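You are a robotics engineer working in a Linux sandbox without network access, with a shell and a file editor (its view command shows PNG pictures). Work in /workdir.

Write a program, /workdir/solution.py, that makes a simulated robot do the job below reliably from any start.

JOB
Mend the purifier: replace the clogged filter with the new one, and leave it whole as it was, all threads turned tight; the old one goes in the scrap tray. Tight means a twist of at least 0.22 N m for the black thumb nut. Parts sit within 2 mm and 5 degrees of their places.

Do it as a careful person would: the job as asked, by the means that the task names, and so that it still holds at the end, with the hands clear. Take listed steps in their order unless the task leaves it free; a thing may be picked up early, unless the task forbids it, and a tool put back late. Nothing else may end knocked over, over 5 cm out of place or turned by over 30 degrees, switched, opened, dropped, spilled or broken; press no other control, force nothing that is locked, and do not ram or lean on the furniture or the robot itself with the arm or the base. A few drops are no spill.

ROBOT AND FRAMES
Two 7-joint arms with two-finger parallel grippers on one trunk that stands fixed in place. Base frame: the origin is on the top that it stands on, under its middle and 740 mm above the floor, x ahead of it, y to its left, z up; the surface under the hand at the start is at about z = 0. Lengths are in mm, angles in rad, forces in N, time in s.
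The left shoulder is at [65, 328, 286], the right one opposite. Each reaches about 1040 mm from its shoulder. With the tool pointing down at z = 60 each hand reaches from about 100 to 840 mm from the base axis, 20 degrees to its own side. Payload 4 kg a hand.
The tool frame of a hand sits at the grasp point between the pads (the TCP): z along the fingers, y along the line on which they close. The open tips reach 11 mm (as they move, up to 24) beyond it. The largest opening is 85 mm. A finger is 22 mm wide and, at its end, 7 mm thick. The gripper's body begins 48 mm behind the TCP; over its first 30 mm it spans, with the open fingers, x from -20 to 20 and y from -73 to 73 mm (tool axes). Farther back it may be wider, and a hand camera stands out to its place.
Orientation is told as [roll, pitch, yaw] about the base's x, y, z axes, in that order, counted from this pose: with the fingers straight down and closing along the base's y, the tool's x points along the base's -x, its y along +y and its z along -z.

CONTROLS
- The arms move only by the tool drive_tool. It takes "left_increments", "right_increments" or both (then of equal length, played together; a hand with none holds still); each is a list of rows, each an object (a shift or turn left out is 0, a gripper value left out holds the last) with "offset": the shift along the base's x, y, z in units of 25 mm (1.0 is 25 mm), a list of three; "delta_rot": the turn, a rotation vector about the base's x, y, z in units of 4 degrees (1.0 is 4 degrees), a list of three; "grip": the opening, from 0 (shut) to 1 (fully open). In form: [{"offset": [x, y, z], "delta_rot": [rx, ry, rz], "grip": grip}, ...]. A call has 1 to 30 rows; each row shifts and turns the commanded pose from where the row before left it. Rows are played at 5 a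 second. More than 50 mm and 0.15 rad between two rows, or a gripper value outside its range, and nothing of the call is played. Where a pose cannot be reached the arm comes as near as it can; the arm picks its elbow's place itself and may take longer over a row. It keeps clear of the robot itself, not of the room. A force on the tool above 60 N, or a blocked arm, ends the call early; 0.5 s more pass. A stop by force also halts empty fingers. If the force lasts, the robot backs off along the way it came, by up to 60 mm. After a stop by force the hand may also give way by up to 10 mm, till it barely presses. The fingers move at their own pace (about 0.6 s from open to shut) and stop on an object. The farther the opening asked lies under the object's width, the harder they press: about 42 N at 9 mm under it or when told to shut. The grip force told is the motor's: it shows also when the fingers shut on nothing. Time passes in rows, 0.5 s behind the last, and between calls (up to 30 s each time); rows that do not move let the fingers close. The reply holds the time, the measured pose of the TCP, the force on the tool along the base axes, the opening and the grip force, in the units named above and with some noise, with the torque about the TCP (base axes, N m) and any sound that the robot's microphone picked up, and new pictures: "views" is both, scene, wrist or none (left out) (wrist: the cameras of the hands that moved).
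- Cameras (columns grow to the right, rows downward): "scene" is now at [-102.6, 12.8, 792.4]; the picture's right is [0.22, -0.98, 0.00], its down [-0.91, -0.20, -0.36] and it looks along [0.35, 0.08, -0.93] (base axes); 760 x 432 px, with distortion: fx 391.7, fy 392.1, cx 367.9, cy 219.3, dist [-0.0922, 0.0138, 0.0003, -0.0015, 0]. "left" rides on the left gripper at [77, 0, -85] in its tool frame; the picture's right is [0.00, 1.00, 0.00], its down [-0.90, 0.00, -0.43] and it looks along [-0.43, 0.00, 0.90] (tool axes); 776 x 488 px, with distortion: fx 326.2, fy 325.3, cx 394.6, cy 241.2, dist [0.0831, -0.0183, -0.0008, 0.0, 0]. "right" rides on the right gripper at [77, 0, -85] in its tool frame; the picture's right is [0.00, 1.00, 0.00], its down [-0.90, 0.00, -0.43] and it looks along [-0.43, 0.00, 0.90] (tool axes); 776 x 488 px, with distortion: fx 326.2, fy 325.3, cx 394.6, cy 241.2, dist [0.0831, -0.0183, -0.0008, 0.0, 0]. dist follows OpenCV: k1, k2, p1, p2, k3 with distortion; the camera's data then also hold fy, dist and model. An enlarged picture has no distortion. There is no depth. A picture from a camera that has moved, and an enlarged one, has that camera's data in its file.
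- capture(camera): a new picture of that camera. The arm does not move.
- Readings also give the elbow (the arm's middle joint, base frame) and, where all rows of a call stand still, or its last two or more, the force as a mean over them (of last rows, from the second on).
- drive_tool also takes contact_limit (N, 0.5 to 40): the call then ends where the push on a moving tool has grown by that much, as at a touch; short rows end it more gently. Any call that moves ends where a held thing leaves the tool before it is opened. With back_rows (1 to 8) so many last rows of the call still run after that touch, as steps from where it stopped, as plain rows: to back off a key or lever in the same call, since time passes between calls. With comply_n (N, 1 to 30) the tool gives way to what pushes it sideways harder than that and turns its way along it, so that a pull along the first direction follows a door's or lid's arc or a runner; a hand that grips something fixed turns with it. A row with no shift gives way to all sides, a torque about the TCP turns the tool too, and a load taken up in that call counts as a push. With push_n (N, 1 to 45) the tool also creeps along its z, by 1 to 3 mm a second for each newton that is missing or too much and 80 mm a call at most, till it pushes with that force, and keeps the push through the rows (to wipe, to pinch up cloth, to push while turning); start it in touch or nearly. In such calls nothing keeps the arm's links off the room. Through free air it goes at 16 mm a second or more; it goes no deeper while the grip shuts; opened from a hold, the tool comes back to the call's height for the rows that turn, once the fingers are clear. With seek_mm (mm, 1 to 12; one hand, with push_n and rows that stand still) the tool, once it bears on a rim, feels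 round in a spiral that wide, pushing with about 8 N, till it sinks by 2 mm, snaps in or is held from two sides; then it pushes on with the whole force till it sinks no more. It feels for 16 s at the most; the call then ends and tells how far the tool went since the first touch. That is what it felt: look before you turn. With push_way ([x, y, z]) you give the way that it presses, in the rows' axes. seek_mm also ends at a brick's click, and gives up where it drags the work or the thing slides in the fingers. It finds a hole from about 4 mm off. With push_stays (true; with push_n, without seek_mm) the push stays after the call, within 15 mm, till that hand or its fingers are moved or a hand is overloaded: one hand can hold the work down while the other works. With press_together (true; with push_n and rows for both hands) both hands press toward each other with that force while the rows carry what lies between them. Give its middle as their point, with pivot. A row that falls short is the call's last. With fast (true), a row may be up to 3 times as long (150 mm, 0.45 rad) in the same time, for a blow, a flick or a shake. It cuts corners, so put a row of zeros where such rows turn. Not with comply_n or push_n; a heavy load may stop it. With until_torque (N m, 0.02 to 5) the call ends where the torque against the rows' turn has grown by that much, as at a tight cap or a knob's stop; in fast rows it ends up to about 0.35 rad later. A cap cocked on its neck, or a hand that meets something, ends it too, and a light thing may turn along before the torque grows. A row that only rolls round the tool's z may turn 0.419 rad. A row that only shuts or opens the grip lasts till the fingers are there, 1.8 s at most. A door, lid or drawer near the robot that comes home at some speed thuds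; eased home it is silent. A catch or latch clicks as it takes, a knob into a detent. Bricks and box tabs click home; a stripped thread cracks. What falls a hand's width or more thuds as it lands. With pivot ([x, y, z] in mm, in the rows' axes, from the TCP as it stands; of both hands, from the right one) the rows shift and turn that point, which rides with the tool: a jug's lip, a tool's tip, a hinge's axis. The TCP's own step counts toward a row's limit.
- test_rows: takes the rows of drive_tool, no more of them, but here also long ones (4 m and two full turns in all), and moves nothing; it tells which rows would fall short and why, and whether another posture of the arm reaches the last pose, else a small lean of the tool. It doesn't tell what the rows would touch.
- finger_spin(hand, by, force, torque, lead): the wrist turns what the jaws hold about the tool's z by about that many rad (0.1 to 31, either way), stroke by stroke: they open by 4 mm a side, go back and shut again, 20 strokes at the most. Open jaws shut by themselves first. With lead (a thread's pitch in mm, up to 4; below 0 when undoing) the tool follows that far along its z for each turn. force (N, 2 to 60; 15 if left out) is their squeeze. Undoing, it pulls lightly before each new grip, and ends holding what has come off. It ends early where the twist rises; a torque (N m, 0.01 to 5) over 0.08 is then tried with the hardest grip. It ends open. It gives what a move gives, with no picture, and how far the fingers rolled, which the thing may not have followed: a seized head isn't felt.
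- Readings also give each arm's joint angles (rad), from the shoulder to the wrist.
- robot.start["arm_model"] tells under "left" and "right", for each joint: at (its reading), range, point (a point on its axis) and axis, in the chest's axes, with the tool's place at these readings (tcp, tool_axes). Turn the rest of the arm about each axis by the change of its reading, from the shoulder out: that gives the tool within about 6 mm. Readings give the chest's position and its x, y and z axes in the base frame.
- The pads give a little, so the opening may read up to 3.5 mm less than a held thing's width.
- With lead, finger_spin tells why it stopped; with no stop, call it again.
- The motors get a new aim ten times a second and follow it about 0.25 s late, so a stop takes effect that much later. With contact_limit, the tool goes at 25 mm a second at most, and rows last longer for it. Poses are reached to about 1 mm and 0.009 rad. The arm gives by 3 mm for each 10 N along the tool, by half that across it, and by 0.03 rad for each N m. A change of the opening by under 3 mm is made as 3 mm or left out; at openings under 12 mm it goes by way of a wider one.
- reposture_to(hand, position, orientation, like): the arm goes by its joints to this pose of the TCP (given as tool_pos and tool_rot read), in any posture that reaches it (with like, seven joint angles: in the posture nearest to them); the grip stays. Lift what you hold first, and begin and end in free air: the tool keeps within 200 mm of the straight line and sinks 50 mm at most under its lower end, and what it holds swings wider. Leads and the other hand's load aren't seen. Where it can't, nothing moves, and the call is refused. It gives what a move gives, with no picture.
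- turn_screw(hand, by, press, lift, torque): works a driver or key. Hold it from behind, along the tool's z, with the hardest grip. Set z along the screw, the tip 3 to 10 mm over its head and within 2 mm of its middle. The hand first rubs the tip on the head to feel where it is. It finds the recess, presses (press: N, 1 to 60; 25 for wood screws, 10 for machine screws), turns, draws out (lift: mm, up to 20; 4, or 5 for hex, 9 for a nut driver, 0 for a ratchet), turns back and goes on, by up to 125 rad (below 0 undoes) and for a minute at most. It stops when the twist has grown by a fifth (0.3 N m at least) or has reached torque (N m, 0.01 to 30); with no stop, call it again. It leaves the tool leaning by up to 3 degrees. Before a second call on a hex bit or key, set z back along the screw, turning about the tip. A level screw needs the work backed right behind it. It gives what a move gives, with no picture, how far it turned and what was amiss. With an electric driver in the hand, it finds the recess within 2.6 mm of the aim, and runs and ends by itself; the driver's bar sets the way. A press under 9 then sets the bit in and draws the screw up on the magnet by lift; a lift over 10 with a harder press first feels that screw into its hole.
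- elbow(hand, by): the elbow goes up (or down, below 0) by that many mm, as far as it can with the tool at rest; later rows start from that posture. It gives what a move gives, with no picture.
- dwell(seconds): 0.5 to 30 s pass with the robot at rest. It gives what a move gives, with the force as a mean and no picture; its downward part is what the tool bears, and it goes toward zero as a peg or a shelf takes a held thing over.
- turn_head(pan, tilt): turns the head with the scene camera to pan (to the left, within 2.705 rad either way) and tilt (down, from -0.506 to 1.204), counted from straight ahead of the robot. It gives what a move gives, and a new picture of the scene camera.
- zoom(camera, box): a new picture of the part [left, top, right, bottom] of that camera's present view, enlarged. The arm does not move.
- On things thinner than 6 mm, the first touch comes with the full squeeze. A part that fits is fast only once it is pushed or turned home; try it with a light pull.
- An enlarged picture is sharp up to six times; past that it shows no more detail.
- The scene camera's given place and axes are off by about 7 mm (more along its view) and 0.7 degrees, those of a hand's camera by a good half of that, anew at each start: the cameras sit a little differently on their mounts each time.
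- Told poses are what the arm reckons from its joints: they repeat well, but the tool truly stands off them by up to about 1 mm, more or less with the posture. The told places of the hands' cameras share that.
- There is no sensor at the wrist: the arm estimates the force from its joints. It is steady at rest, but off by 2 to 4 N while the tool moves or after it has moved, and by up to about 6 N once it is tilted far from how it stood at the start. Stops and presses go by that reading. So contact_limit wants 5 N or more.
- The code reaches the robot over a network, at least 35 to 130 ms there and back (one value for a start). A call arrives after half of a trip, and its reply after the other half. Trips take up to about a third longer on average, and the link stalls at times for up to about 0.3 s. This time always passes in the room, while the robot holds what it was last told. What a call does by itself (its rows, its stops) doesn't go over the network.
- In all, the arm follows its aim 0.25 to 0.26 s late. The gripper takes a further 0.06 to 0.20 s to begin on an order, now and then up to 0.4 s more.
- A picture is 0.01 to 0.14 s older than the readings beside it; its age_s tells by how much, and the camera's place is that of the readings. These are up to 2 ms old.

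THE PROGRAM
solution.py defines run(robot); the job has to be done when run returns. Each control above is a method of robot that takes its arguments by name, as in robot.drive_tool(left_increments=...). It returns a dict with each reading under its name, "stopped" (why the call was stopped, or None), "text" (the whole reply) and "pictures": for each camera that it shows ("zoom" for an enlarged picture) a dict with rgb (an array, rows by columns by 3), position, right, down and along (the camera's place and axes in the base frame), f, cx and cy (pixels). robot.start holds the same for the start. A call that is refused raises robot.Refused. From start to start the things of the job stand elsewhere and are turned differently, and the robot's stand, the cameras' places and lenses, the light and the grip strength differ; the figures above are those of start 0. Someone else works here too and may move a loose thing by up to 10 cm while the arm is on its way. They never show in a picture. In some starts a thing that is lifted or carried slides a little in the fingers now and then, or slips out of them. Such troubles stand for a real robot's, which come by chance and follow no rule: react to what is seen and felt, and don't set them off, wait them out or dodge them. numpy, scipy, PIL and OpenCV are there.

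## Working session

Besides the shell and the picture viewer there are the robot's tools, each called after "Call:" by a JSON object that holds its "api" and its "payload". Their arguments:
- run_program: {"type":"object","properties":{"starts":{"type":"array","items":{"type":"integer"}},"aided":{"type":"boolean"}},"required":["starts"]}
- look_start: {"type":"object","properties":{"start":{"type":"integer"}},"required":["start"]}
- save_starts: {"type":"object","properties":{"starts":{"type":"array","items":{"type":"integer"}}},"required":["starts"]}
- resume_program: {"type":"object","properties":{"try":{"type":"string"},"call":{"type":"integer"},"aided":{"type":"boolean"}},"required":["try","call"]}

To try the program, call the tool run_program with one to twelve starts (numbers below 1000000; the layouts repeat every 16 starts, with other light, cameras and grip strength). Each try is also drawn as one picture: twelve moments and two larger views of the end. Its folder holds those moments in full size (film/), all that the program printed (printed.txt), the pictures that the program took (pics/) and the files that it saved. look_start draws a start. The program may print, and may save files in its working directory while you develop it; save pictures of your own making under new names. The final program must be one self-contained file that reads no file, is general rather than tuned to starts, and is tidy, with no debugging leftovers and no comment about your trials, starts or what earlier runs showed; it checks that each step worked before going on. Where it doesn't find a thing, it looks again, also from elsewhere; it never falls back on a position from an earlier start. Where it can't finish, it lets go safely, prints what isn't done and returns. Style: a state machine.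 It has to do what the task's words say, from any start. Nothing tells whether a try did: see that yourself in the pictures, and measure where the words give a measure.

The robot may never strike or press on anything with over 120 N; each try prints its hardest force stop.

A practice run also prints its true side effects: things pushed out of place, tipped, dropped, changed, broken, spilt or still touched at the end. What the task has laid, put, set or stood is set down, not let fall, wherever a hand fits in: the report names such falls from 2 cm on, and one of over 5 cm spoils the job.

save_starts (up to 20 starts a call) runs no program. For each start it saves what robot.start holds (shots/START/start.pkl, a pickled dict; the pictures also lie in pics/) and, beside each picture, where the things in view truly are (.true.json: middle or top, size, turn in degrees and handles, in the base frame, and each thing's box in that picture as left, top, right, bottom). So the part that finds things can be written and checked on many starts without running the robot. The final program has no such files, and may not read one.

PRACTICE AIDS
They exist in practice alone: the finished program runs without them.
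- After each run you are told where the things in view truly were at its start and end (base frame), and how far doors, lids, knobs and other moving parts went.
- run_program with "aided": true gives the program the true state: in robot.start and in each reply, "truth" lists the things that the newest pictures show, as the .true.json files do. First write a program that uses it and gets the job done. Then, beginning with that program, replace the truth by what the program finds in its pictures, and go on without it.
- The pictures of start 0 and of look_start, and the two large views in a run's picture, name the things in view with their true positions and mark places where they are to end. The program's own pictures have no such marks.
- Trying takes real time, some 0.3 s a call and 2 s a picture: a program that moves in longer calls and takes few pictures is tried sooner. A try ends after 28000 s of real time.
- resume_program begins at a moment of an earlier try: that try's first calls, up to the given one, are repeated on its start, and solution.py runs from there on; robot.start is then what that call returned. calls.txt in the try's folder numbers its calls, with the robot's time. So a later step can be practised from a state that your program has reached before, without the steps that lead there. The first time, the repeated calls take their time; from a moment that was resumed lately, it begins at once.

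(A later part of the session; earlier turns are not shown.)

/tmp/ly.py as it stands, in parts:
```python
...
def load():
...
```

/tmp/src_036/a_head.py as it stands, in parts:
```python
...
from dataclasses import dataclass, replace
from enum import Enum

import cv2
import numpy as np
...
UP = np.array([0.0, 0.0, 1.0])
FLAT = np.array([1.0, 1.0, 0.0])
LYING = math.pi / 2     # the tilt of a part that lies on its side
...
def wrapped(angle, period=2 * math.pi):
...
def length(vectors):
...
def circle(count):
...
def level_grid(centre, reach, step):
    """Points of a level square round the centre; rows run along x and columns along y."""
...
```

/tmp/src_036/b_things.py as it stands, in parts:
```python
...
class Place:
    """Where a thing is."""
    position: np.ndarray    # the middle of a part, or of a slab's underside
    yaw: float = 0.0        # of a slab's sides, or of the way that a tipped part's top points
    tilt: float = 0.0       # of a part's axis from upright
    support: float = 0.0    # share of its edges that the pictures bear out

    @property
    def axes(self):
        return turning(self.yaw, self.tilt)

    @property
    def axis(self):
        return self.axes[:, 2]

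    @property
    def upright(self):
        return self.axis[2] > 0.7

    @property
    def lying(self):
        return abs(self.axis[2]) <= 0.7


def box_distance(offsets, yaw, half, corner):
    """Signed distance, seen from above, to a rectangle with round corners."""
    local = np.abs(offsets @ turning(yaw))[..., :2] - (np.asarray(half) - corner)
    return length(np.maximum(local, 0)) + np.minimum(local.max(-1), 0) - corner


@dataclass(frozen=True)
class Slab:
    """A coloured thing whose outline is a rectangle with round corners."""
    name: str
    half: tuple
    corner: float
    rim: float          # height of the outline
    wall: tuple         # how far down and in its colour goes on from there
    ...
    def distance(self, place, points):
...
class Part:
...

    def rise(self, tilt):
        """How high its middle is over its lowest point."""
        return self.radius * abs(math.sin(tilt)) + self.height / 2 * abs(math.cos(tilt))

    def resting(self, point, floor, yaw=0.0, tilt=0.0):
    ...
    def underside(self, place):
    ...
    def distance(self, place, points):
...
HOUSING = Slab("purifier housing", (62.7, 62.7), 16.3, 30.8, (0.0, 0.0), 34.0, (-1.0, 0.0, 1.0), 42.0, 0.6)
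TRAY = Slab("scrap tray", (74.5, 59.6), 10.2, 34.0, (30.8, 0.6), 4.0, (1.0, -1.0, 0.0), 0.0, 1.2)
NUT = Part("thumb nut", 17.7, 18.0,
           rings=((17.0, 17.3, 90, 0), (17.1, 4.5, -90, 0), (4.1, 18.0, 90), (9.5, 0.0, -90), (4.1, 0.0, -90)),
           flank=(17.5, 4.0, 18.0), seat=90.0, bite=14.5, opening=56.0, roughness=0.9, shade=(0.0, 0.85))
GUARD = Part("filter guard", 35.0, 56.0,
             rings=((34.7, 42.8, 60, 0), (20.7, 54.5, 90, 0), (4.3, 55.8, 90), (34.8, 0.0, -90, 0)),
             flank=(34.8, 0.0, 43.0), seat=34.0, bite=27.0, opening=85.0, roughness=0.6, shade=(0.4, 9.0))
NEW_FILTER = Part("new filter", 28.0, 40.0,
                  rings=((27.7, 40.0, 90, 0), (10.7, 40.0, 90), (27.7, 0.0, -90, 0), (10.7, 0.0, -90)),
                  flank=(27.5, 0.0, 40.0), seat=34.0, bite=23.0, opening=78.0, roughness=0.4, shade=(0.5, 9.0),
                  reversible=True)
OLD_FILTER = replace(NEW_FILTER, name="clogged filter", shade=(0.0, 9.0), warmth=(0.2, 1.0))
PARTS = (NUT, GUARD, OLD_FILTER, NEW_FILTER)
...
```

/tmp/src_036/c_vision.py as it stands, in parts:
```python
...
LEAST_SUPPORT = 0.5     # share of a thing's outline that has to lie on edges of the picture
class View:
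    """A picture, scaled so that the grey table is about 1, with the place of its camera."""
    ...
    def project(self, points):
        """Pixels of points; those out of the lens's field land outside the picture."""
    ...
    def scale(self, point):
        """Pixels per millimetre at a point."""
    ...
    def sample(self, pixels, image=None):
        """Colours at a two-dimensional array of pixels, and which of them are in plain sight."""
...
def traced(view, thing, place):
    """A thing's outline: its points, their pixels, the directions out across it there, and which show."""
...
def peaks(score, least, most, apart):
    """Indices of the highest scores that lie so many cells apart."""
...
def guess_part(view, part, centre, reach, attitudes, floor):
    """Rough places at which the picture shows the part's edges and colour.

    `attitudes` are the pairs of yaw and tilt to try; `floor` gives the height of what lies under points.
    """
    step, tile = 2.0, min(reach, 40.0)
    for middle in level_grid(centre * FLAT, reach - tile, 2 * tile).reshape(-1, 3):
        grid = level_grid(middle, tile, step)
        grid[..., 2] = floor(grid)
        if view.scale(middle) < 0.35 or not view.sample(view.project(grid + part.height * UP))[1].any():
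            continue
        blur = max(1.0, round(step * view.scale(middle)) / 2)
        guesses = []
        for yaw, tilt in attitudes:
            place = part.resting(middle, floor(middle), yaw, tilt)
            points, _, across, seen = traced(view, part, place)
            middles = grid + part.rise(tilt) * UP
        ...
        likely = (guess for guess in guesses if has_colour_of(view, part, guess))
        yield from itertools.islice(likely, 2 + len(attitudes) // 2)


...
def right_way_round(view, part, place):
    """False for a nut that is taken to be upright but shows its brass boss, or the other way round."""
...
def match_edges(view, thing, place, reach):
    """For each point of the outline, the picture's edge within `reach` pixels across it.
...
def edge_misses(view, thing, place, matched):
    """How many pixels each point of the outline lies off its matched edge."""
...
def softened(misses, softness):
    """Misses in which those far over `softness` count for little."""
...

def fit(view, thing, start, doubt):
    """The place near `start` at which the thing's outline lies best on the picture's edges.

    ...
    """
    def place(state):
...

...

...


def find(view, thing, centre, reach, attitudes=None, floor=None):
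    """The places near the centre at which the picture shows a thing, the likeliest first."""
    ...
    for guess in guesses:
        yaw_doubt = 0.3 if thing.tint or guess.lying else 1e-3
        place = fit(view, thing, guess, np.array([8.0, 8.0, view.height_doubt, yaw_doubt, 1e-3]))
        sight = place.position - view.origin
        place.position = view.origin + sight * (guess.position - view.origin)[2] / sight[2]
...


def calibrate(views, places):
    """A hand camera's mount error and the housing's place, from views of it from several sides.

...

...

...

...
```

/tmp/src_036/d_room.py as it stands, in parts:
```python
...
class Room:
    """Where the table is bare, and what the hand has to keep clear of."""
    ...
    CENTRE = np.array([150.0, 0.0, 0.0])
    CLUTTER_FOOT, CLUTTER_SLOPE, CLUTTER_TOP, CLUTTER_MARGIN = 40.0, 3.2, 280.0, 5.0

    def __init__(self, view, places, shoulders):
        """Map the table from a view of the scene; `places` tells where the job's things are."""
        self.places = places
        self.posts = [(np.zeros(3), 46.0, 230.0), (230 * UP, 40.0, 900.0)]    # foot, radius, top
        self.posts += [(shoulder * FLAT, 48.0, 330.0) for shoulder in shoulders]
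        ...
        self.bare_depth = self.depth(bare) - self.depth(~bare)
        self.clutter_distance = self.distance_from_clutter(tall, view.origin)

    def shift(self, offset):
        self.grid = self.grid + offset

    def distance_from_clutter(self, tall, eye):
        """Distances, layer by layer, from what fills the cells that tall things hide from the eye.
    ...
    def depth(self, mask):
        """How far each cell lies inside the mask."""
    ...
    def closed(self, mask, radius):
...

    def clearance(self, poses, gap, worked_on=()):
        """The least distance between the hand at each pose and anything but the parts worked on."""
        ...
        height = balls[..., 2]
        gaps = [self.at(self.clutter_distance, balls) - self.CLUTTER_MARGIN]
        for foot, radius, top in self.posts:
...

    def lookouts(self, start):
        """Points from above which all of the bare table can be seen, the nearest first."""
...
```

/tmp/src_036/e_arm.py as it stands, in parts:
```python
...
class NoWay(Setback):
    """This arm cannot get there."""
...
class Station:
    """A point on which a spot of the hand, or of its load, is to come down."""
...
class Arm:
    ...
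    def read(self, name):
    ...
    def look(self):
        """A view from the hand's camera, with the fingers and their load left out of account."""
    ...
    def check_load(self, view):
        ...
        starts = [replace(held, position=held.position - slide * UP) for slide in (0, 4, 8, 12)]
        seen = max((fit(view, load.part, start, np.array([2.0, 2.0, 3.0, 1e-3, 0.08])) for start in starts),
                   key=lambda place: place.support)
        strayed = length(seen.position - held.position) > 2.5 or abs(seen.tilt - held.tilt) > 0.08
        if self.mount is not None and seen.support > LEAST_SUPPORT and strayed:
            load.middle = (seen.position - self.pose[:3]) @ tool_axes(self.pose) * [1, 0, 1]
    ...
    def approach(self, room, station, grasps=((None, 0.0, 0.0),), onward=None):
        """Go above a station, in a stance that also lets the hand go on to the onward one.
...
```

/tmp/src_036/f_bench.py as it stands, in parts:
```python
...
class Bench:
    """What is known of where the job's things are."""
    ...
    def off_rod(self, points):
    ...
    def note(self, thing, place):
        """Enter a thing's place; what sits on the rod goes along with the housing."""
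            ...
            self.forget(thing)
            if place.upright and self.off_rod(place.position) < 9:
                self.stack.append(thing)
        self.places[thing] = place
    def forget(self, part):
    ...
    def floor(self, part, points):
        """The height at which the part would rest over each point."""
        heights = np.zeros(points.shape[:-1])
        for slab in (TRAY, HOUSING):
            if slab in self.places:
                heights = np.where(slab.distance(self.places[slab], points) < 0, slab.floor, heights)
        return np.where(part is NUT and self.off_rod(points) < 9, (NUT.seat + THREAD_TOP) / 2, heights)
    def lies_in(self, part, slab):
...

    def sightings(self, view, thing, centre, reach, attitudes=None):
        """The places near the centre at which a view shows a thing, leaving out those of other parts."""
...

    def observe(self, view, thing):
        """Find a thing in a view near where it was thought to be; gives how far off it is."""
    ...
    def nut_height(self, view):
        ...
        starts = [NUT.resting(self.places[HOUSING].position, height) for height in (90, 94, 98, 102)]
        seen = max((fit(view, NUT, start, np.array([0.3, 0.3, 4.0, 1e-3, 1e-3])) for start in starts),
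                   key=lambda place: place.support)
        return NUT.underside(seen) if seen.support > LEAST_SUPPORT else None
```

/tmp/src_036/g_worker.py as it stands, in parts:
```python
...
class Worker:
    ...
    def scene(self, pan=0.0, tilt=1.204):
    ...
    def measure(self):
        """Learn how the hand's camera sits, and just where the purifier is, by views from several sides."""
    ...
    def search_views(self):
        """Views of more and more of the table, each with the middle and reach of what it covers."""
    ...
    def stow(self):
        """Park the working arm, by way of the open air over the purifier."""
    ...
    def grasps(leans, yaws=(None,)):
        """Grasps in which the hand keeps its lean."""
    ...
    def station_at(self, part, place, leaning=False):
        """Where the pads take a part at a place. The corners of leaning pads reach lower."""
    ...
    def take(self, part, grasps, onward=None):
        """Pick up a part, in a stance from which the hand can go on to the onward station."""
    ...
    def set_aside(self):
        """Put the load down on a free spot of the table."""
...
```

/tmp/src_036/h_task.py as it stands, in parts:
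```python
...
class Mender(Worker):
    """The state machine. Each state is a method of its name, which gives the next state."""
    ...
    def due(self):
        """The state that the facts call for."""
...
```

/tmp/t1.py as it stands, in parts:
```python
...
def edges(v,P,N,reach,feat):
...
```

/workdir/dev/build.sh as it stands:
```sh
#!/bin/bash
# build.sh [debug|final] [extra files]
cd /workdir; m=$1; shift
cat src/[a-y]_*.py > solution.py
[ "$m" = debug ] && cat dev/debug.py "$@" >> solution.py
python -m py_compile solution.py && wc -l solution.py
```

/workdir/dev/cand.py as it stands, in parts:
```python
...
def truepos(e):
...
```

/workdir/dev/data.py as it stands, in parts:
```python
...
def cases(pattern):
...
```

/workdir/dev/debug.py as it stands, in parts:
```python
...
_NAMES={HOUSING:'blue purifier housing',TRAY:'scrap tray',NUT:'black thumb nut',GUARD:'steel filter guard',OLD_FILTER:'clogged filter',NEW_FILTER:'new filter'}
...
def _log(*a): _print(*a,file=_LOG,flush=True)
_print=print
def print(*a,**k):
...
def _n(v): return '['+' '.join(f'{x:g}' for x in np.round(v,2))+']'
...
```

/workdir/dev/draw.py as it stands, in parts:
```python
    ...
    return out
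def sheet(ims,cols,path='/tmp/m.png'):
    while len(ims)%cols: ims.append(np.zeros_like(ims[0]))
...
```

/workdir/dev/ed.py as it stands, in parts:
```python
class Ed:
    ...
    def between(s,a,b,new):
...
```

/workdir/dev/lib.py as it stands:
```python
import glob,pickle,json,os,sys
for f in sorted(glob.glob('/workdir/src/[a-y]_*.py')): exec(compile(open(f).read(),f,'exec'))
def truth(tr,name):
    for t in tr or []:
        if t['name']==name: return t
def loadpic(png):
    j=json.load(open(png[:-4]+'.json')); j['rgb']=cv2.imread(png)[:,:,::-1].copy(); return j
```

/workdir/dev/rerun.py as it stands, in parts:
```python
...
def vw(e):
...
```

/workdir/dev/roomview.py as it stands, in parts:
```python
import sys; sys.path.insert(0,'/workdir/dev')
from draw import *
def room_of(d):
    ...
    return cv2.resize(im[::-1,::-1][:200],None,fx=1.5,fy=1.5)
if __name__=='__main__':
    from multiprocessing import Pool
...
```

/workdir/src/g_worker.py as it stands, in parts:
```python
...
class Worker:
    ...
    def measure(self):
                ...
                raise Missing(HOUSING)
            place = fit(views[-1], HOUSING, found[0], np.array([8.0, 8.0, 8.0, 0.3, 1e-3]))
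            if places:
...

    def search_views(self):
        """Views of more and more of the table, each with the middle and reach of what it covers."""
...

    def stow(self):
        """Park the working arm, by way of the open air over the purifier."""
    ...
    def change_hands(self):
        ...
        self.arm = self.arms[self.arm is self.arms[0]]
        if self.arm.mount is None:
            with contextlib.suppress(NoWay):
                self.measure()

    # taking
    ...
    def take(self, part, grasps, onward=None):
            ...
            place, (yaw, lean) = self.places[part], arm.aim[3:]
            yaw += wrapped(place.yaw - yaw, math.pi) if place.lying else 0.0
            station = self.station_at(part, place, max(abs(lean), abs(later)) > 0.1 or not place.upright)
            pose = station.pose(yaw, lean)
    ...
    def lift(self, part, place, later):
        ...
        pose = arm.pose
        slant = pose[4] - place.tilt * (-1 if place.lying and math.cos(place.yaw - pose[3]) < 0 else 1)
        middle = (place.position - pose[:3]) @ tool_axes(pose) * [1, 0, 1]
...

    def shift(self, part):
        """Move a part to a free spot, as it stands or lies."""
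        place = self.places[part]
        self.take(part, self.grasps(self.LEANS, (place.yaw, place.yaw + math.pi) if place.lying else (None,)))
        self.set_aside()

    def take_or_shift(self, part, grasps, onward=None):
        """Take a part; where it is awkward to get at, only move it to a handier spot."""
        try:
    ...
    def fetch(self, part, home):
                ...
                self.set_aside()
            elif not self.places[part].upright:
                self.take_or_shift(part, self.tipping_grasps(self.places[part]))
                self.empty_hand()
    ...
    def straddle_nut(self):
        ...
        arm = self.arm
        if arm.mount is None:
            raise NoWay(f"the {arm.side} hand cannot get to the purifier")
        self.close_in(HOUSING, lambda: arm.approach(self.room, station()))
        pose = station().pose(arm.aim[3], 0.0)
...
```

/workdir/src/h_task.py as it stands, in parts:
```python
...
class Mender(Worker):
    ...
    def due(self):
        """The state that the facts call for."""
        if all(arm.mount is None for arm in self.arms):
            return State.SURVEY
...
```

```bash
cd /workdir; python - <<'E'
import sys; sys.path.insert(0,'/workdir/dev'); from ed import Ed
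with Ed('src/b_things.py') as e:
    e.rep('''        return abs(self.axis[2]) <= 0.7
''','''        return abs(self.axis[2]) <= 0.7

    @property
    def skew(self):
        """By how much it is off standing on an end or lying on its side."""
        return wrapped(self.tilt, LYING)

    @property
    def askew(self):
        return abs(self.skew) > 1e-6

    @property
    def tipped(self):
        """Whether its yaw matters."""
        return self.lying or self.askew
''')
    e.rep('''    def rise(self, tilt):''','''    @property
    def propped_attitudes(self):
        """Pairs of yaw and tilt in which it can only lean on something."""
        tilts = [step * math.pi / 10 for step in range(1, 5 if self.reversible else 10) if step != 5]
        return [(yaw, tilt) for tilt in tilts
                for yaw in np.linspace(0, 2 * math.pi, round(24 * math.sin(tilt)), endpoint=False)]

    def rise(self, tilt):''')
with Ed('src/c_vision.py') as e:
    e.rep("2 + len(attitudes) // 2)","min(2 + len(attitudes) // 2, 14))")
    e.between("def fit(view","def find(view",'''def support(view, thing, place, reach, slack):
    """The share of the outline that lies on edges of the picture, in the direction in which that is least."""
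    _, across, found, seen = matched = match_edges(view, thing, place, reach)
    close = found & (np.abs(edge_misses(view, thing, place, matched)) < slack)
    weights = (across @ circle(16)[:8, :2].T) ** 2
    return np.min(close @ weights / np.maximum(seen @ weights, 8.0))


def fit(views, thing, start, doubt):
    """The place near `start` at which the thing's outline lies best on the pictures' edges.

    `doubt` tells how far x, y, z, yaw and tilt may be off.
    """
    def place(state):
        return Place(state[:3], *state[3:])

    def residuals(state):
        misses = [edge_misses(view, thing, place(state), found) for view, found in zip(views, matched)]
        return np.append(softened(misses, max(0.5, reach / 4)) / (2 * slack), (state - origin) / doubt)

    state = origin = np.append(start.position, [start.yaw, start.tilt])
    slack = max(1.0, thing.roughness * max(view.scale(start.position) for view in views))
    for reach in np.array([12.0, 6.0, 4.0, 2.5][0 if thing.tint else 1:]) + 2 * (slack - 1):
        matched = [match_edges(view, thing, place(state), reach) for view in views]
        state = least_squares(residuals, state, x_scale=doubt, max_nfev=10).x
    return Place(state[:3], *state[3:], min(support(view, thing, place(state), reach, slack) for view in views))


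''')
    e.rep("""        yaw_doubt = 0.3 if thing.tint or guess.lying else 1e-3
        place = fit(view, thing, guess, np.array([8.0, 8.0, view.height_doubt, yaw_doubt, 1e-3]))
""","""        yaw_doubt = 0.3 if thing.tint or guess.tipped else 1e-3
        place = fit([view], thing, guess, [8.0, 8.0, view.height_doubt, yaw_doubt, 1e-3])
""")
    e.rep('''def calibrate(views''','''def triangulate(views, part, centre, attitudes, floor):
    """The places near the centre that all views bear out, with the part's height and tilt left free."""
    doubt = [8.0, 8.0, 8.0, 0.5, 0.2]
    for view in views:
        for guess in guess_part(view, part, centre, 40.0, attitudes, floor):
            place = fit([view], part, guess, doubt)
            if place.support > LEAST_SUPPORT / 2:
                place = fit(views, part, place, doubt)
            if place.support >= LEAST_SUPPORT and right_way_round(view, part, place):
                yield place


def changes(before, after, points, size):
    """How much two views differ round each point of a grid, over a patch of about so many cells."""
    logs = [np.log(view.sample(view.project(points), cv2.GaussianBlur(view.rgb, (0, 0), 0.8))[0] + 0.1)
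            for view in (before, after)]
    difference = logs[1] - logs[0]
    difference -= cv2.GaussianBlur(difference.clip(-0.05, 0.05), (0, 0), 3 * size)
    return cv2.GaussianBlur(np.abs(difference).max(-1), (0, 0), size / 2)


def calibrate(views''')
with Ed('src/d_room.py') as e:
    e.rep("""    CLUTTER_FOOT,""","""    OWN_SPACE = (350.0, 400.0)      # half length and width of what the robot's arms need round the centre
    CLUTTER_FOOT,""")
    e.rep("""        self.places = places
""","""        self.view, self.places = view, places
""")
    e.rep("""        self.clutter_distance = self.distance""","""        hull = cv2.convexHull(np.argwhere(bare | known)[:, ::-1])
        self.table_depth = self.depth(cv2.fillConvexPoly(np.zeros(bare.shape, np.uint8), hull, 1))
        self.clutter_distance = self.distance""")
    e.rep("""        self.grid = self.grid + offset
""","""        self.grid = self.grid + offset
        self.view.origin = self.view.origin + offset
""")
    e.rep('''    def clearance(self, poses''','''    def wall_distance(self, points):
        """Beyond the robot's own space, a wall may stand wherever the table ends."""
        return np.maximum(-box_distance(points - self.CENTRE, 0.0, self.OWN_SPACE, 0.0),
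                          self.at(self.table_depth, points) - 15)

    def clearance(self, poses''')
    e.rep("- self.CLUTTER_MARGIN]","- self.CLUTTER_MARGIN, self.wall_distance(balls)]")
    e.between("    def lookouts(","@@END@@",'') if False else None
s=open('src/d_room.py').read()
s=s[:s.index("    def lookouts(")]+'''    def news(self, view, part):
        """Points of the table at which a view of the scene differs from the first, as if a part were there."""
        change = changes(self.view, view, self.grid + part.height / 2 * UP, part.radius / self.STEP)
        change[(self.bare_depth < -40) | (self.table_depth == 0)] = 0
        return [self.grid[index] for index in peaks(change, 0.06, 12, 12)]

    def lookouts(self):
        """Points from above which the table round the robot can be seen."""
        points = level_grid(self.CENTRE, 400, 200.0).reshape(-1, 3)
        return points[(self.at(self.bare_depth, points) > -60) & (self.wall_distance(points) > 100)]
'''
open('src/d_room.py','w').write(s)
with Ed('src/e_arm.py') as e:
    e.rep("fit(view, load.part, start, np.array([2.0, 2.0, 3.0, 1e-3, 0.08]))","fit([view], load.part, start, [2.0, 2.0, 3.0, 1e-3, 0.08])")
    e.rep("if self.mount is not None and seen.support","if seen.support")
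with Ed('src/f_bench.py') as e:
    e.rep("fit(view, NUT, start, np.array([0.3, 0.3, 4.0, 1e-3, 1e-3]))","fit([view], NUT, start, [0.3, 0.3, 4.0, 1e-3, 1e-3])")
    e.rep("""            if place.upright and self.off_rod(place.position) < 9:
""","""            tilt = wrapped(place.tilt)
            place = replace(place, yaw=place.yaw + math.pi * (tilt < 0), tilt=abs(tilt))
            if place.upright and not place.askew and self.off_rod(place.position) < 9:
""")
    e.rep("""        heights = np.zeros(points.shape[:-1])
""","""        heights = np.zeros(points.shape[:-1])
        if part in self.places and self.places[part].askew:
            return heights + part.underside(self.places[part])
""")
    e.between("    def sightings(","    def observe(",'''    def taken(self, thing, point):
        """Whether another part is known to be where a thing's middle would be."""
        return any(part.distance(self.places[part], point) < 0 for part in PARTS
                   if part is not thing and part in self.places
                   and not (part in self.stack and (thing is NUT or thing.radius > part.radius)))

    def sightings(self, view, thing, centre, reach, attitudes=None):
        """The places near the centre at which a view shows a thing, leaving out those of other parts."""
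        if thing.tint:
            return find(view, thing, centre, reach)
        places = find(view, thing, centre, reach, attitudes or thing.attitudes, partial(self.floor, thing))
        return [place for place in places if not self.taken(thing, place.position)]

    def make_out(self, views, thing, centre):
        """A thing's place near the centre, however it lies, if views from several sides agree on it."""
        if thing.tint:
            places = [find(view, thing, centre, 40.0) for view in views]
            return places[0][0] if all(places) else None
        for attitudes in (thing.attitudes, thing.propped_attitudes):
            places = [place for place in triangulate(views, thing, centre, attitudes, partial(self.floor, thing))
                      if not self.taken(thing, place.position)]
            if places:
                seen = max(places, key=lambda place: place.support)
                floor = self.floor(thing, seen.position)
                rests = abs(seen.skew) < 0.15 and abs(thing.underside(seen) + 1 - floor) < 7
                return thing.resting(seen.position, floor, seen.yaw, seen.tilt - seen.skew) if rests else seen
        return None

''')
with Ed('src/a_head.py') as e:
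    e.rep("from enum import Enum\n","from enum import Enum\nfrom functools import partial\n")
with Ed('src/g_worker.py') as e:
    e.rep("fit(views[-1], HOUSING, found[0], np.array([8.0, 8.0, 8.0, 0.3, 1e-3]))","fit(views[-1:], HOUSING, found[0], [8.0, 8.0, 8.0, 0.3, 1e-3])")
    e.between("    def search_views(self):","    def stow(self):",'''    def leads(self, thing):
        """Points at which a thing may be: first those near the hand, then from ever wider looks."""
        def nearest_first(points):
            return sorted(points, key=lambda point: length(point - start))

        def sighted(view, centre, reach):
            return [place.position for place in self.bench.sightings(view, thing, centre, reach)
                    if self.room.at(self.room.clutter_distance, place.position[None]) > 0][:3]

        arm, start = self.arm, self.arm.aim[:3] * FLAT
        yield from sighted(arm.look(), start, 120.0)
        if self.bench.off_rod(start) < 80:
            yield self.places[HOUSING].position
        self.stow()
        if thing.tint:
            yield from sighted(self.scene(), Room.CENTRE, 440.0)
        else:
            yield from nearest_first(self.room.news(self.scene(), thing))
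        for point in nearest_first(self.room.lookouts()):
            with contextlib.suppress(NoWay):
                arm.approach(self.room, Station(point + 230 * UP), self.grasps(self.LEANS[:4]))
                yield from sighted(arm.look(), point, 120.0)

    def look_for(self, thing):
        """Search for a thing till close views from two sides bear it out."""
        arm, tried = self.arm, []
        for point in self.leads(thing):
            point, views = point * FLAT, []
            if any(length(point - other) < 20 for other in tried) or (thing in PARTS and self.bench.taken(thing, point)):
                continue
            tried.append(point)
            with contextlib.suppress(NoWay):
                for roll in (-1.5, 1.5):
                    arm.approach(self.room, Station(point + 180 * UP, roll=roll), self.grasps(self.LEANS))
                    views.append(arm.look())
                place = self.bench.make_out(views, thing, point)
                if place:
                    return self.bench.note(thing, place)
        raise NoWay(f"the {arm.side} hand has not found the {thing.name}")

''')
    e.rep("""        if self.arm.mount is None:
            with contextlib.suppress(NoWay):
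                self.measure()
""","")
    e.rep("""wrapped(place.yaw - yaw, math.pi) if place.lying else 0.0
            station = self.station_at(part, place, max(abs(lean), abs(later)) > 0.1 or not place.upright)""","""wrapped(place.yaw - yaw, math.pi) if place.tipped else 0.0
            station = self.station_at(part, place, max(abs(lean), abs(later), place.tilt) > 0.1)""")
    e.rep("(-1 if place.lying and math.cos","(-1 if place.tipped and math.cos")
    e.between("    def shift(self, part):","    def take_or_shift",'''    def shift(self, part):
        """Move a part to a free spot, and set it on the end or side that is lowest."""
        place = self.places[part]
        ways = [(place.yaw, place.skew), (place.yaw + math.pi, -place.skew)] if place.tipped else [(None, 0.0)]
        self.take(part, [(yaw, lean, lean - skew) for yaw, skew in ways for lean in self.LEANS])
        self.set_aside()

''')
    e.rep("""            if self.arm.mount is None:
                raise NoWay(f"the {self.arm.side} hand cannot get to the purifier")
""","")
    e.rep("""            elif not self.places[part].upright:
""","""            elif self.places[part].askew:
                self.shift(part)
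            elif not self.places[part].upright:
""")
    e.rep("""        if arm.mount is None:
            raise NoWay(f"the {arm.side} hand cannot get to the purifier")
""","")
with Ed('src/h_task.py') as e:
    e.rep("if all(arm.mount is None for arm in self.arms):","if self.arm.mount is None:")
E
cat >> dev/debug.py <<'E'
_mo=Bench.make_out
def _make_out(s,views,thing,centre):
    t0=_time.time(); p=_mo(s,views,thing,centre); t=_M[0].robot.truth.get(_NAMES[thing])
    _log('   MAKEOUT',thing.name,_n(np.round(centre)),'none' if p is None else f'{_n(np.round(p.position,1))} yaw {math.degrees(p.yaw):.0f} tilt {math.degrees(p.tilt):.0f} sup {p.support:.2f}','truth',t and (t['centre'],t['tilt']),f'{_time.time()-t0:.1f}s')
    _DATA.append(dict(n=_M[0].robot.n,thing=thing.name,centre=np.array(centre),reach=-1,truth=t,all=_M[0].robot.truth,mount=_M[0].arm.mount,hidden=np.packbits(views[1].hidden),cam=views[1].told_origin,hidden0=np.packbits(views[0].hidden),cam0=views[0].told_origin))
    return p
Bench.make_out=_make_out
_nw=Room.news
def _news(s,v,p):
    r=_nw(s,v,p); _log('   NEWS',[_n(np.round(x[:2])) for x in r]); return r
Room.news=_news
E
dev/build.sh final; cat > /tmp/t.py <<'E'
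import sys; sys.path.insert(0,'/workdir/dev')
from roomview import *
from rerun import *
d='runs/036_start6'
v,r=room_of(d)
v2=View(loadpic(d+'/pics/185_scene.png'))
ch=changes(v,v2,r.grid+28*UP,35/4); print([(p.round(),ch[tuple(((p-r.grid[0,0])/4)[:2].round().astype(int))].round(2)) for p in r.news(v2,GUARD)])
ch2=changes(v,v2,r.grid+9*UP,17.7/4); print([(p.round(),ch2[tuple(((p-r.grid[0,0])/4)[:2].round().astype(int))].round(2)) for p in r.news(v2,NUT)])
cv2.imwrite('/tmp/m.png',cv2.resize(np.hstack([np.clip(x[::-1,::-1],0,255) for x in (ch*1000,ch2*1000,r.table_depth)]).astype(np.uint8),None,fx=2,fy=2))
C=data.cases(d); es=[[e for e in C if e['n']==n][0] for n in (156,169)]
V=[vw(e) for e in es]
b=Bench(); b.note(HOUSING,Place(np.array([206.6,57,0]),math.radians(-123))); b.forget(NUT); b.forget(GUARD); b.forget(OLD_FILTER); b.note(NEW_FILTER,NEW_FILTER.resting(b.places[HOUSING].position,34))
for at in (GUARD.attitudes,GUARD.propped_attitudes):
    t0=time.time(); print(len(at),[(p.position.round(1),round(p.yaw,2),round(p.tilt,2),round(p.support,2)) for p in triangulate(V,GUARD,b.places[HOUSING].position,at,partial(b.floor,GUARD))],time.time()-t0)
E
python /tmp/t.py
```

```text
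1737 solution.py
[(array([230., 196.,   0.]), np.float32(0.57)), (array([242.,  68.,   0.]), np.float32(0.49)), (array([  82., -160.,    0.]), np.float32(0.46)), (array([ 54., 188.,   0.]), np.float32(0.32)), (array([190.,  64.,   0.]), np.float32(0.3)), (array([242.,  16.,   0.]), np.float32(0.24)), (array([ 130., -160.,    0.]), np.float32(0.18)), (array([290.,  64.,   0.]), np.float32(0.16)), (array([  78., -112.,    0.]), np.float32(0.14)), (array([226., 116.,   0.]), np.float32(0.12)), (array([  82., -212.,    0.]), np.float32(0.11)), (array([  30., -164.,    0.]), np.float32(0.1))]
[(array([242., 200.,   0.]), np.float32(1.13)), (array([254.,  72.,   0.]), np.float32(0.72)), (array([  98., -172.,    0.]), np.float32(0.64)), (array([202.,  68.,   0.]), np.float32(0.55)), (array([250.,  20.,   0.]), np.float32(0.43)), (array([ 58., 200.,   0.]), np.float32(0.41)), (array([  86., -124.,    0.]), np.float32(0.19)), (array([ 146., -160.,    0.]), np.float32(0.14)), (array([  46., -176.,    0.]), np.float32(0.14)), (array([ 54., 148.,   0.]), np.float32(0.14)), (array([302.,  68.,   0.]), np.float32(0.12)), (array([238., 120.,   0.]), np.float32(0.08))]
26 [] 6.342938184738159
126 [(array([211.9,  44.3,  78.7]), np.float64(5.19), np.float64(0.57), np.float64(0.65)), (array([211.9,  44.3,  78.7]), np.float64(5.19), np.float64(0.57), np.float64(0.66)), (array([211.9,  44.3,  78.7]), np.float64(5.19), np.float64(0.57), np.float64(0.66)), (array([211.9,  44.3,  78.7]), np.float64(5.19), np.float64(0.57), np.float64(0.66))] 9.630765199661255
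```

View /tmp/m.png

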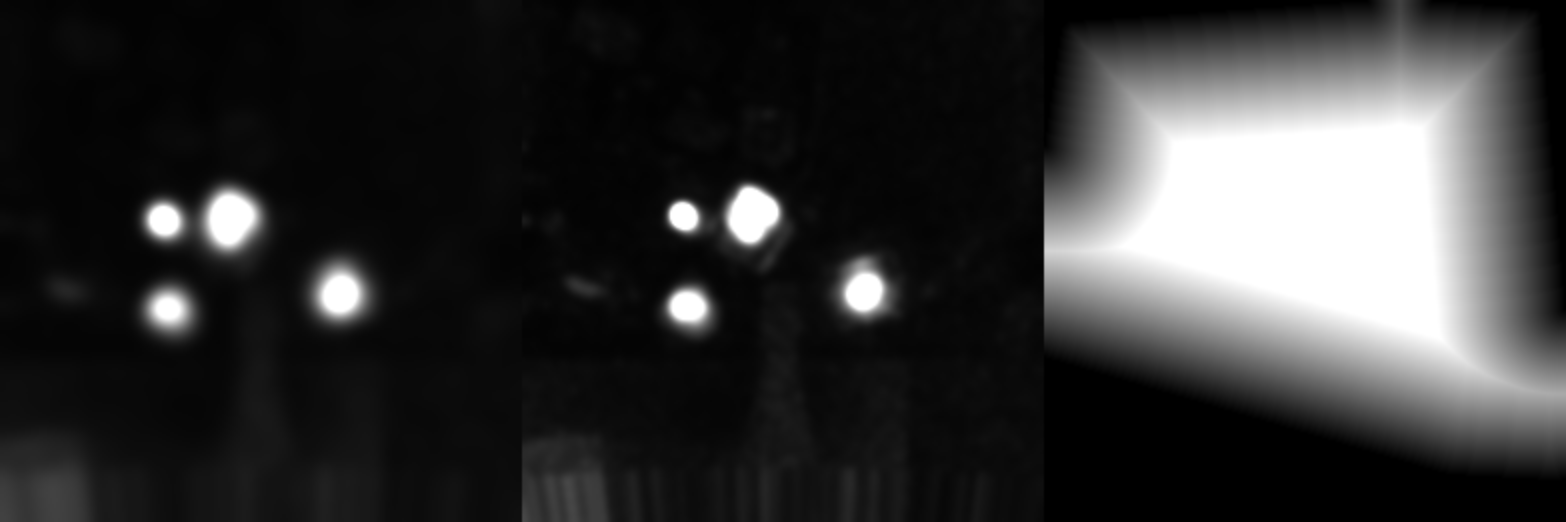

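```bash
cd /workdir; python - <<'E'
import sys; sys.path.insert(0,'/workdir/dev'); from ed import Ed
with Ed('src/d_room.py') as e:
    e.rep("""        hull = cv2.convexHull(np.argwhere(bare | known)[:, ::-1])
        self.table_depth = self.depth(cv2.fillConvexPoly(np.zeros(bare.shape, np.uint8), hull, 1))
""","""        self.table_depth = self.depth(self.closed(bare, 40))
""")
    e.rep("""        change[(self.bare_depth < -40) | (self.table_depth == 0)] = 0
        return [self.grid[index] for index in peaks(change, 0.06, 12, 12)]
""","""        return self.grid[(change > 0.06) & (change == ndimage.maximum_filter(change, 9)) & (self.bare_depth > -40)]
""")
E
cat dev/x_slip.py; grep -n "" runs/036_start6/calls.txt | sed -n '150,158p'
```

```text
class _Slipped(BaseException): pass
_call=Arm.call
def _call2(self,control,**k):
    st=_call(self,control,**k); m=_M[0]
    if m.held and ((st and 'left the tool' in st) or self.gap<2*m.held.radius-6):
        raise _Slipped()
    return st
Arm.call=_call2
_run=run
def run(robot):
    try: _run(robot)
    except _Slipped:
        m=_M[0]; arm=m.arm; part=m.held; m.held=None; arm.forget_aim(); at=arm.pose.round(1).tolist()
        arm.call('dwell',seconds=3.0); arm.drive(arm.steps_to([raised(arm.aim,230.0)],25.0),85.0); arm.look(); t1=m.robot.truth.get(_NAMES[part])
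        arm.park(); m.robot.turn_head(pan=0.0,tilt=1.204); t=m.robot.truth.get(_NAMES[part]) or t1
        print('SLIP',part.name,'at',at,'->',t and (t['centre'],t['tilt'],t['yaw']))
        if t:
            for roll,h in ((-1.7,200.0),(0.0,165.0),(1.7,140.0)):
                try:
                    arm.approach(m.room,Station(np.array([*t['centre'][:2],h]),h,(),roll,3.0),leans=(0.0,0.3,-0.3),opening=85.0)
                    v=arm.look(); _DATA.append(dict(n=m.robot.n,thing=part.name,fallen=True,centre=np.array(t['centre']),truth=m.robot.truth.get(_NAMES[part]),mount=arm.mount.copy(),hidden=np.packbits(v.hidden),cam=v.told_origin))
                except Setback as e: _log(e)
        _pk.dump(_DATA,open('finds.pkl','wb'))
150:150 401.5 s drive_tool
151:151 403.1 s drive_tool
152:152 405.1 s drive_tool
153:153 405.2 s test_rows
154:154 407.2 s drive_tool
155:155 408.9 s drive_tool
156:156 408.9 s capture
157:157 429.9 s test_rows
158:158 432.1 s drive_tool
```

```bash
cd /workdir; cat > dev/x_resume.py <<'E'

# ---- practice only: rebuild what the program knew at a call of an earlier try, and drop parts on purpose
import glob as _glob, json as _json
def _loadpic(p):
    j=_json.load(open(p[:-4]+'.json')); j['rgb']=cv2.imread(p)[:,:,::-1]; j.setdefault('f',j.get('fx')); return j
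def _restore(m,folder,n,lost=()):
    d='/workdir/runs/'+folder; E=[e for e in _pk.load(open(d+'/finds.pkl','rb')) if e['n']<=n]
    T={}
    for e in E: T.update(e['all'])
    v=View(_loadpic([x for x in sorted(_glob.glob(d+'/pics/*_scene.png')) if '000_' not in x][0]))
    for t in (HOUSING,TRAY,NEW_FILTER):
        for p in m.bench.sightings(v,t,Room.CENTRE,380,[(0.,0.)])[:1]: m.bench.note(t,p)
    m.room=Room(v,m.places,[a.shoulder for a in m.arms])
    off=(np.array(E[0]['all'][_NAMES[HOUSING]]['centre'])-m.places[HOUSING].position)*FLAT; m.scene_offset=off; m.room.shift(off)
    m.arms.sort(key=lambda a:a.shoulder[1]*m.places[HOUSING].position[1]); m.arm=m.arms[0]; m.arms[1].parked=True; m.robot.side=m.arm.side
    m.arm.mount=[e['mount'] for e in E if e['mount'] is not None][-1]
    for p in PARTS: m.bench.forget(p)
    for t in (HOUSING,TRAY): x=T[_NAMES[t]]; m.places[t]=Place(np.array(x['centre'])*FLAT,math.radians(x['yaw']))
    for p in (OLD_FILTER,NEW_FILTER,GUARD,NUT):
        if p in lost: continue
        x=T.get(_NAMES[p]); c=np.array(x['centre']) if x else m.places[HOUSING].position
        m.bench.note(p,p.resting(c,round(x['foot_top_z'][0]) if x else p.seat,m.arm.aim[3]))
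    m.scrapped=OLD_FILTER in m.places and m.bench.lies_in(OLD_FILTER,TRAY)
    s=Mender.survey
    def first(self): Mender.survey=s; return self.due()
    Mender.survey=first
class _Enough(BaseException): pass
def _stop_at(name):
    def g(s): raise _Enough()
    setattr(Mender,name,g)
_run0=run
def run(robot):
    try: _run0(robot)
    except _Enough:
        _M[0].arm.look(); _print('reached the end of the experiment'); _pk.dump(_DATA,open('finds.pkl','wb'))
E
cat > /tmp/x.py <<'E'
def _setup(m):
    _restore(m,'036_start6',155,lost=(GUARD,)); _stop_at('fit_nut')
E
dev/build.sh debug dev/x_resume.py /tmp/x.py; grep -n "def loadpic" -A5 dev/lib.py
```

```text
1851 solution.py
6:def loadpic(png):
7-    j=json.load(open(png[:-4]+'.json')); j['rgb']=cv2.imread(png)[:,:,::-1].copy(); return j
```

Call:
{"api": "resume_program", "payload": {"try": "036_start6", "call": 155, "aided": true}}

```text
start 6: the program ran to its end; ended at 511 s after 60 calls; force stops 0; side effects: none; picture: runs/037_start6/film.png
truly, at the start (base frame, mm): blue purifier housing middle [206.0, 57.0, 51.0], turned -122.0 degrees; new filter middle [49.0, 184.0, 20.0], turned 122.0 degrees; steel filter guard middle [206.0, 57.0, 62.0], turned -122.0 degrees; black thumb nut middle [206.0, 57.0, 99.0], turned -122.0 degrees; clogged filter middle [206.0, 57.0, 54.0], turned -122.0 degrees; scrap top [82.0, -166.0, 4.0], turned -76.0 degrees; leaflet middle [444.0, 141.0, 133.0], turned -100.0 degrees; small white push button middle [303.0, 480.0, 18.0], turned -90.0 degrees; yellow push button middle [228.0, 445.0, 18.0], turned -90.0 degrees; scrap tray middle [82.0, -166.0, 18.0], turned -76.0 degrees; leaflet middle [467.0, 720.0, 133.0], turned -90.0 degrees
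truly, at the end (base frame, mm): blue purifier housing middle [207.0, 57.0, 51.0], turned -123.0 degrees; new filter middle [206.0, 58.0, 54.0], turned 123.0 degrees; steel filter guard middle [207.0, 57.0, 62.0], turned -120.0 degrees; black thumb nut middle [235.0, 193.0, 9.0], turned -149.0 degrees; clogged filter middle [81.0, -167.0, 24.0], turned -122.0 degrees; scrap top [82.0, -166.0, 4.0], turned -76.0 degrees; leaflet middle [444.0, 141.0, 133.0], turned -100.0 degrees; scrap tray middle [82.0, -166.0, 18.0], turned -76.0 degrees; yellow push button middle [228.0, 445.0, 18.0], turned -90.0 degrees
reached the end of the experiment
```

```bash
cd /workdir; grep -E "=====|FIND|MAKEOUT|NEWS|LOAD|RES lower|PRINT|capt" runs/037_start6/log.txt | cut -c1-190
```

```text
   FIND purifier housing r380 [211.2 63.7 0] yaw 58 tilt 0 sup 1.00 n1 err None 1.0s
   FIND scrap tray r380 [89 -161.7 0] yaw 104 tilt 0 sup 1.00 n1 err None 0.5s
   FIND new filter r380 [53.5 189.4 20] yaw -0 tilt 0 sup 0.83 n4 err None 2.5s
===== search ['new filter']
1 capt H[207 57]z0y-123 F[206 58]z34y122 G[213 45]z30y-127TILT32 N[235 193]z0y-149 O[81 -167]z4y-122 T[82 -166]z0y-76
   FIND filter guard r120 [333.8 -22.9 35] yaw 260 tilt 90 sup 0.52 n1 err [120.8 -67.9 -45] 9.0s
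7 capt H[207 57]z0y-123 F[206 58]z34y122 G[213 45]z30y-127TILT32 N[235 193]z0y-149 O[81 -167]z4y-122 T[82 -166]z0y-76
12 capt H[207 57]z0y-123 F[206 58]z34y122 G[213 45]z30y-127TILT32 N[235 193]z0y-149 O[81 -167]z4y-122 T[82 -166]z0y-76
   MAKEOUT filter guard [207 57 0] [212.4 44.3 79] yaw 296 tilt 32 sup 0.64 truth ([213.0, 45.0, 80.0], 32) 14.1s
===== clear_away ['new filter']
15 capt H[207 57]z0y-123 F[206 58]z34y122 G[213 45]z30y-127TILT32 N[235 193]z0y-149 O[81 -167]z4y-122 T[82 -166]z0y-76
   FIND filter guard r16 [212 44.5 79] yaw 296 tilt 32 sup 0.75 n1 err [-1 -0.5 -1] 0.2s
19 capt H[207 57]z0y-123 F[206 58]z34y122 G[213 45]z30y-127TILT32 N[235 193]z0y-149 O[81 -167]z4y-122 T[82 -166]z0y-76
   FIND filter guard r16 [211.8 44.6 79] yaw 296 tilt 32 sup 0.76 n1 err [-1.2 -0.4 -1] 0.2s
30 capt H[207 57]z0y-123 F[206 58]z34y123 G[105 181]z131y132 N[235 193]z0y-149 O[81 -167]z4y-122 T[82 -166]z0y-76
   LOAD filter guard  err [-0.3 0.3 0] 0
   RES lower -0.72
35 capt H[207 57]z0y-123 F[206 58]z34y123 G[105 181]z0y132 N[235 193]z0y-149 O[81 -167]z4y-122 T[82 -166]z0y-76
   FIND filter guard r16 [103.5 180.2 28] yaw -169 tilt 0 sup 0.56 n1 err [-1.5 -0.8 0] 0.2s
===== fit_guard ['new filter']
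39 capt H[207 57]z0y-123 F[206 58]z34y123 G[105 181]z0y132 N[235 193]z0y-149 O[81 -167]z4y-122 T[82 -166]z0y-76
   FIND filter guard r16 [104.2 180.6 28] yaw -169 tilt 0 sup 0.62 n1 err [-0.8 -0.4 0] 0.3s
43 capt H[207 57]z0y-123 F[206 58]z34y123 G[105 181]z0y132 N[235 193]z0y-149 O[81 -167]z4y-122 T[82 -166]z0y-76
   FIND filter guard r16 [104.5 180.9 28] yaw -169 tilt 0 sup 0.71 n1 err [-0.5 -0.1 0] 0.2s
52 capt H[207 57]z0y-123 F[206 58]z34y123 G[207 55]z131y-120 N[235 193]z0y-149 O[81 -167]z4y-122 T[82 -166]z0y-76
   LOAD filter guard  err [-0.5 1.6 -0.5] 0
   FIND purifier housing r16 [205.9 57 0] yaw 57 tilt 0 sup 1.00 n1 err [-1.1 -0 0] 0.1s
   RES lower -0.2
59 capt H[207 57]z0y-123 F[206 58]z34y123 G[207 57]z34y-120 N[235 193]z0y-149 O[81 -167]z4y-122 T[82 -166]z0y-76
   FIND purifier housing r16 [206.1 57 0] yaw 57 tilt 0 sup 0.91 n1 err [-0.9 -0 0] 0.1s
   FIND filter guard r16 [206.5 56.5 62] yaw -64 tilt 0 sup 0.69 n1 err [-0.5 -0.5 0] 0.2s
60 capt H[207 57]z0y-123 F[206 58]z34y123 G[207 57]z34y-120 N[235 193]z0y-149 O[81 -167]z4y-122 T[82 -166]z0y-76
```

```bash
cd /workdir; dev/build.sh final; cat > /tmp/s4.py <<'E'
import sys; sys.path.insert(0,'/workdir/dev')
from rerun import *
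from multiprocessing import Pool
name=sys.argv[1]; th=TH[name]
def w(e):
    v=vw(e); t=truepos(e); p=fit([v],th,Place(t),[8,8,.4,1e-3,1e-3]); return p
def pic(e,p):
    v=vw(e); im=cv2.imread(e['png']); sl=max(1,th.roughness*v.scale(p.position)); m=match_edges(v,th,p,2.5+2*(sl-1)); miss=edge_misses(v,th,p,m); px=traced(v,th,p)[1]
    c=v.project(p.position); half=v.scale(p.position)*th.radius*1.9; size=380; k=size/2/half; M=np.array([[k,0,size/2-k*c[0]],[0,k,size/2-k*c[1]]])
    out=cv2.warpAffine(np.clip(im*1.4,0,255).astype(np.uint8),M,(size,size),flags=cv2.INTER_CUBIC)
    for q,f,s,ms in zip(px,m[2],m[3],miss):
        if s: cv2.circle(out,tuple((M@[*q,1]).round().astype(int).tolist()),2,(255,0,0) if not f else (0,255,0) if abs(ms)<sl else (0,255,255),-1)
    cv2.putText(out,e['png'][5:].replace('pics/','')+f' {p.support:.2f}',(2,12),0,0.42,(0,255,0),1); return out
if __name__=='__main__':
    C=[e for e in data.cases('runs/03[25-9]_*')+data.cases('runs/04*') if e['truth'] and e['thing']==name and 'scene' not in e['png'] and e['reach']==16 and not e['truth']['tilt'] and length((truepos(e)-e['centre'])[:2])<8]
    with Pool(2) as p: R=p.map(w,C)
    o=np.argsort([p.support for p in R]); print(len(C),np.percentile([p.support for p in R],[0,5,10,25,50,75]).round(2))
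    sheet([pic(C[i],R[i]) for i in o[:8]],4)
E
python /tmp/s4.py "filter guard"
```

```text
1735 solution.py
69 [0.51 0.61 0.66 0.69 0.75 0.82]
```

View /tmp/m.png

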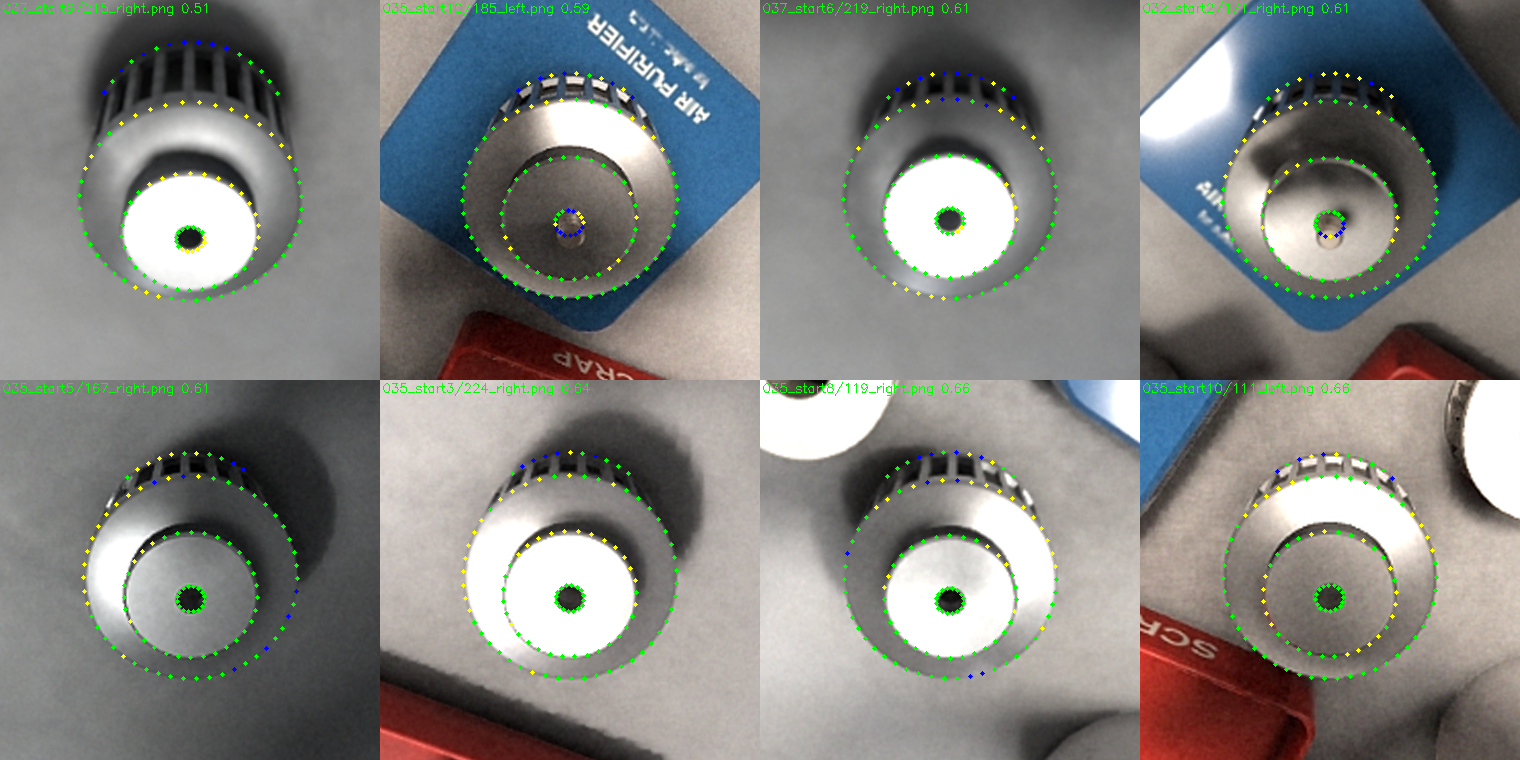

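```bash
cd /workdir; sed -i 's/opening=85.0, roughness=0.6/opening=85.0, roughness=0.9/' src/b_things.py; dev/build.sh final; python /tmp/s4.py "filter guard"; python /tmp/s4.py "new filter"; python /tmp/s4.py "clogged filter"; python /tmp/s4.py "thumb nut"
```

```text
1735 solution.py
69 [0.63 0.68 0.7  0.75 0.8  0.84]
42 [0.61 0.69 0.7  0.76 0.81 0.89]
37 [0.68 0.72 0.77 0.82 0.88 0.92]
49 [0.63 0.65 0.68 0.73 0.78 0.83]
```

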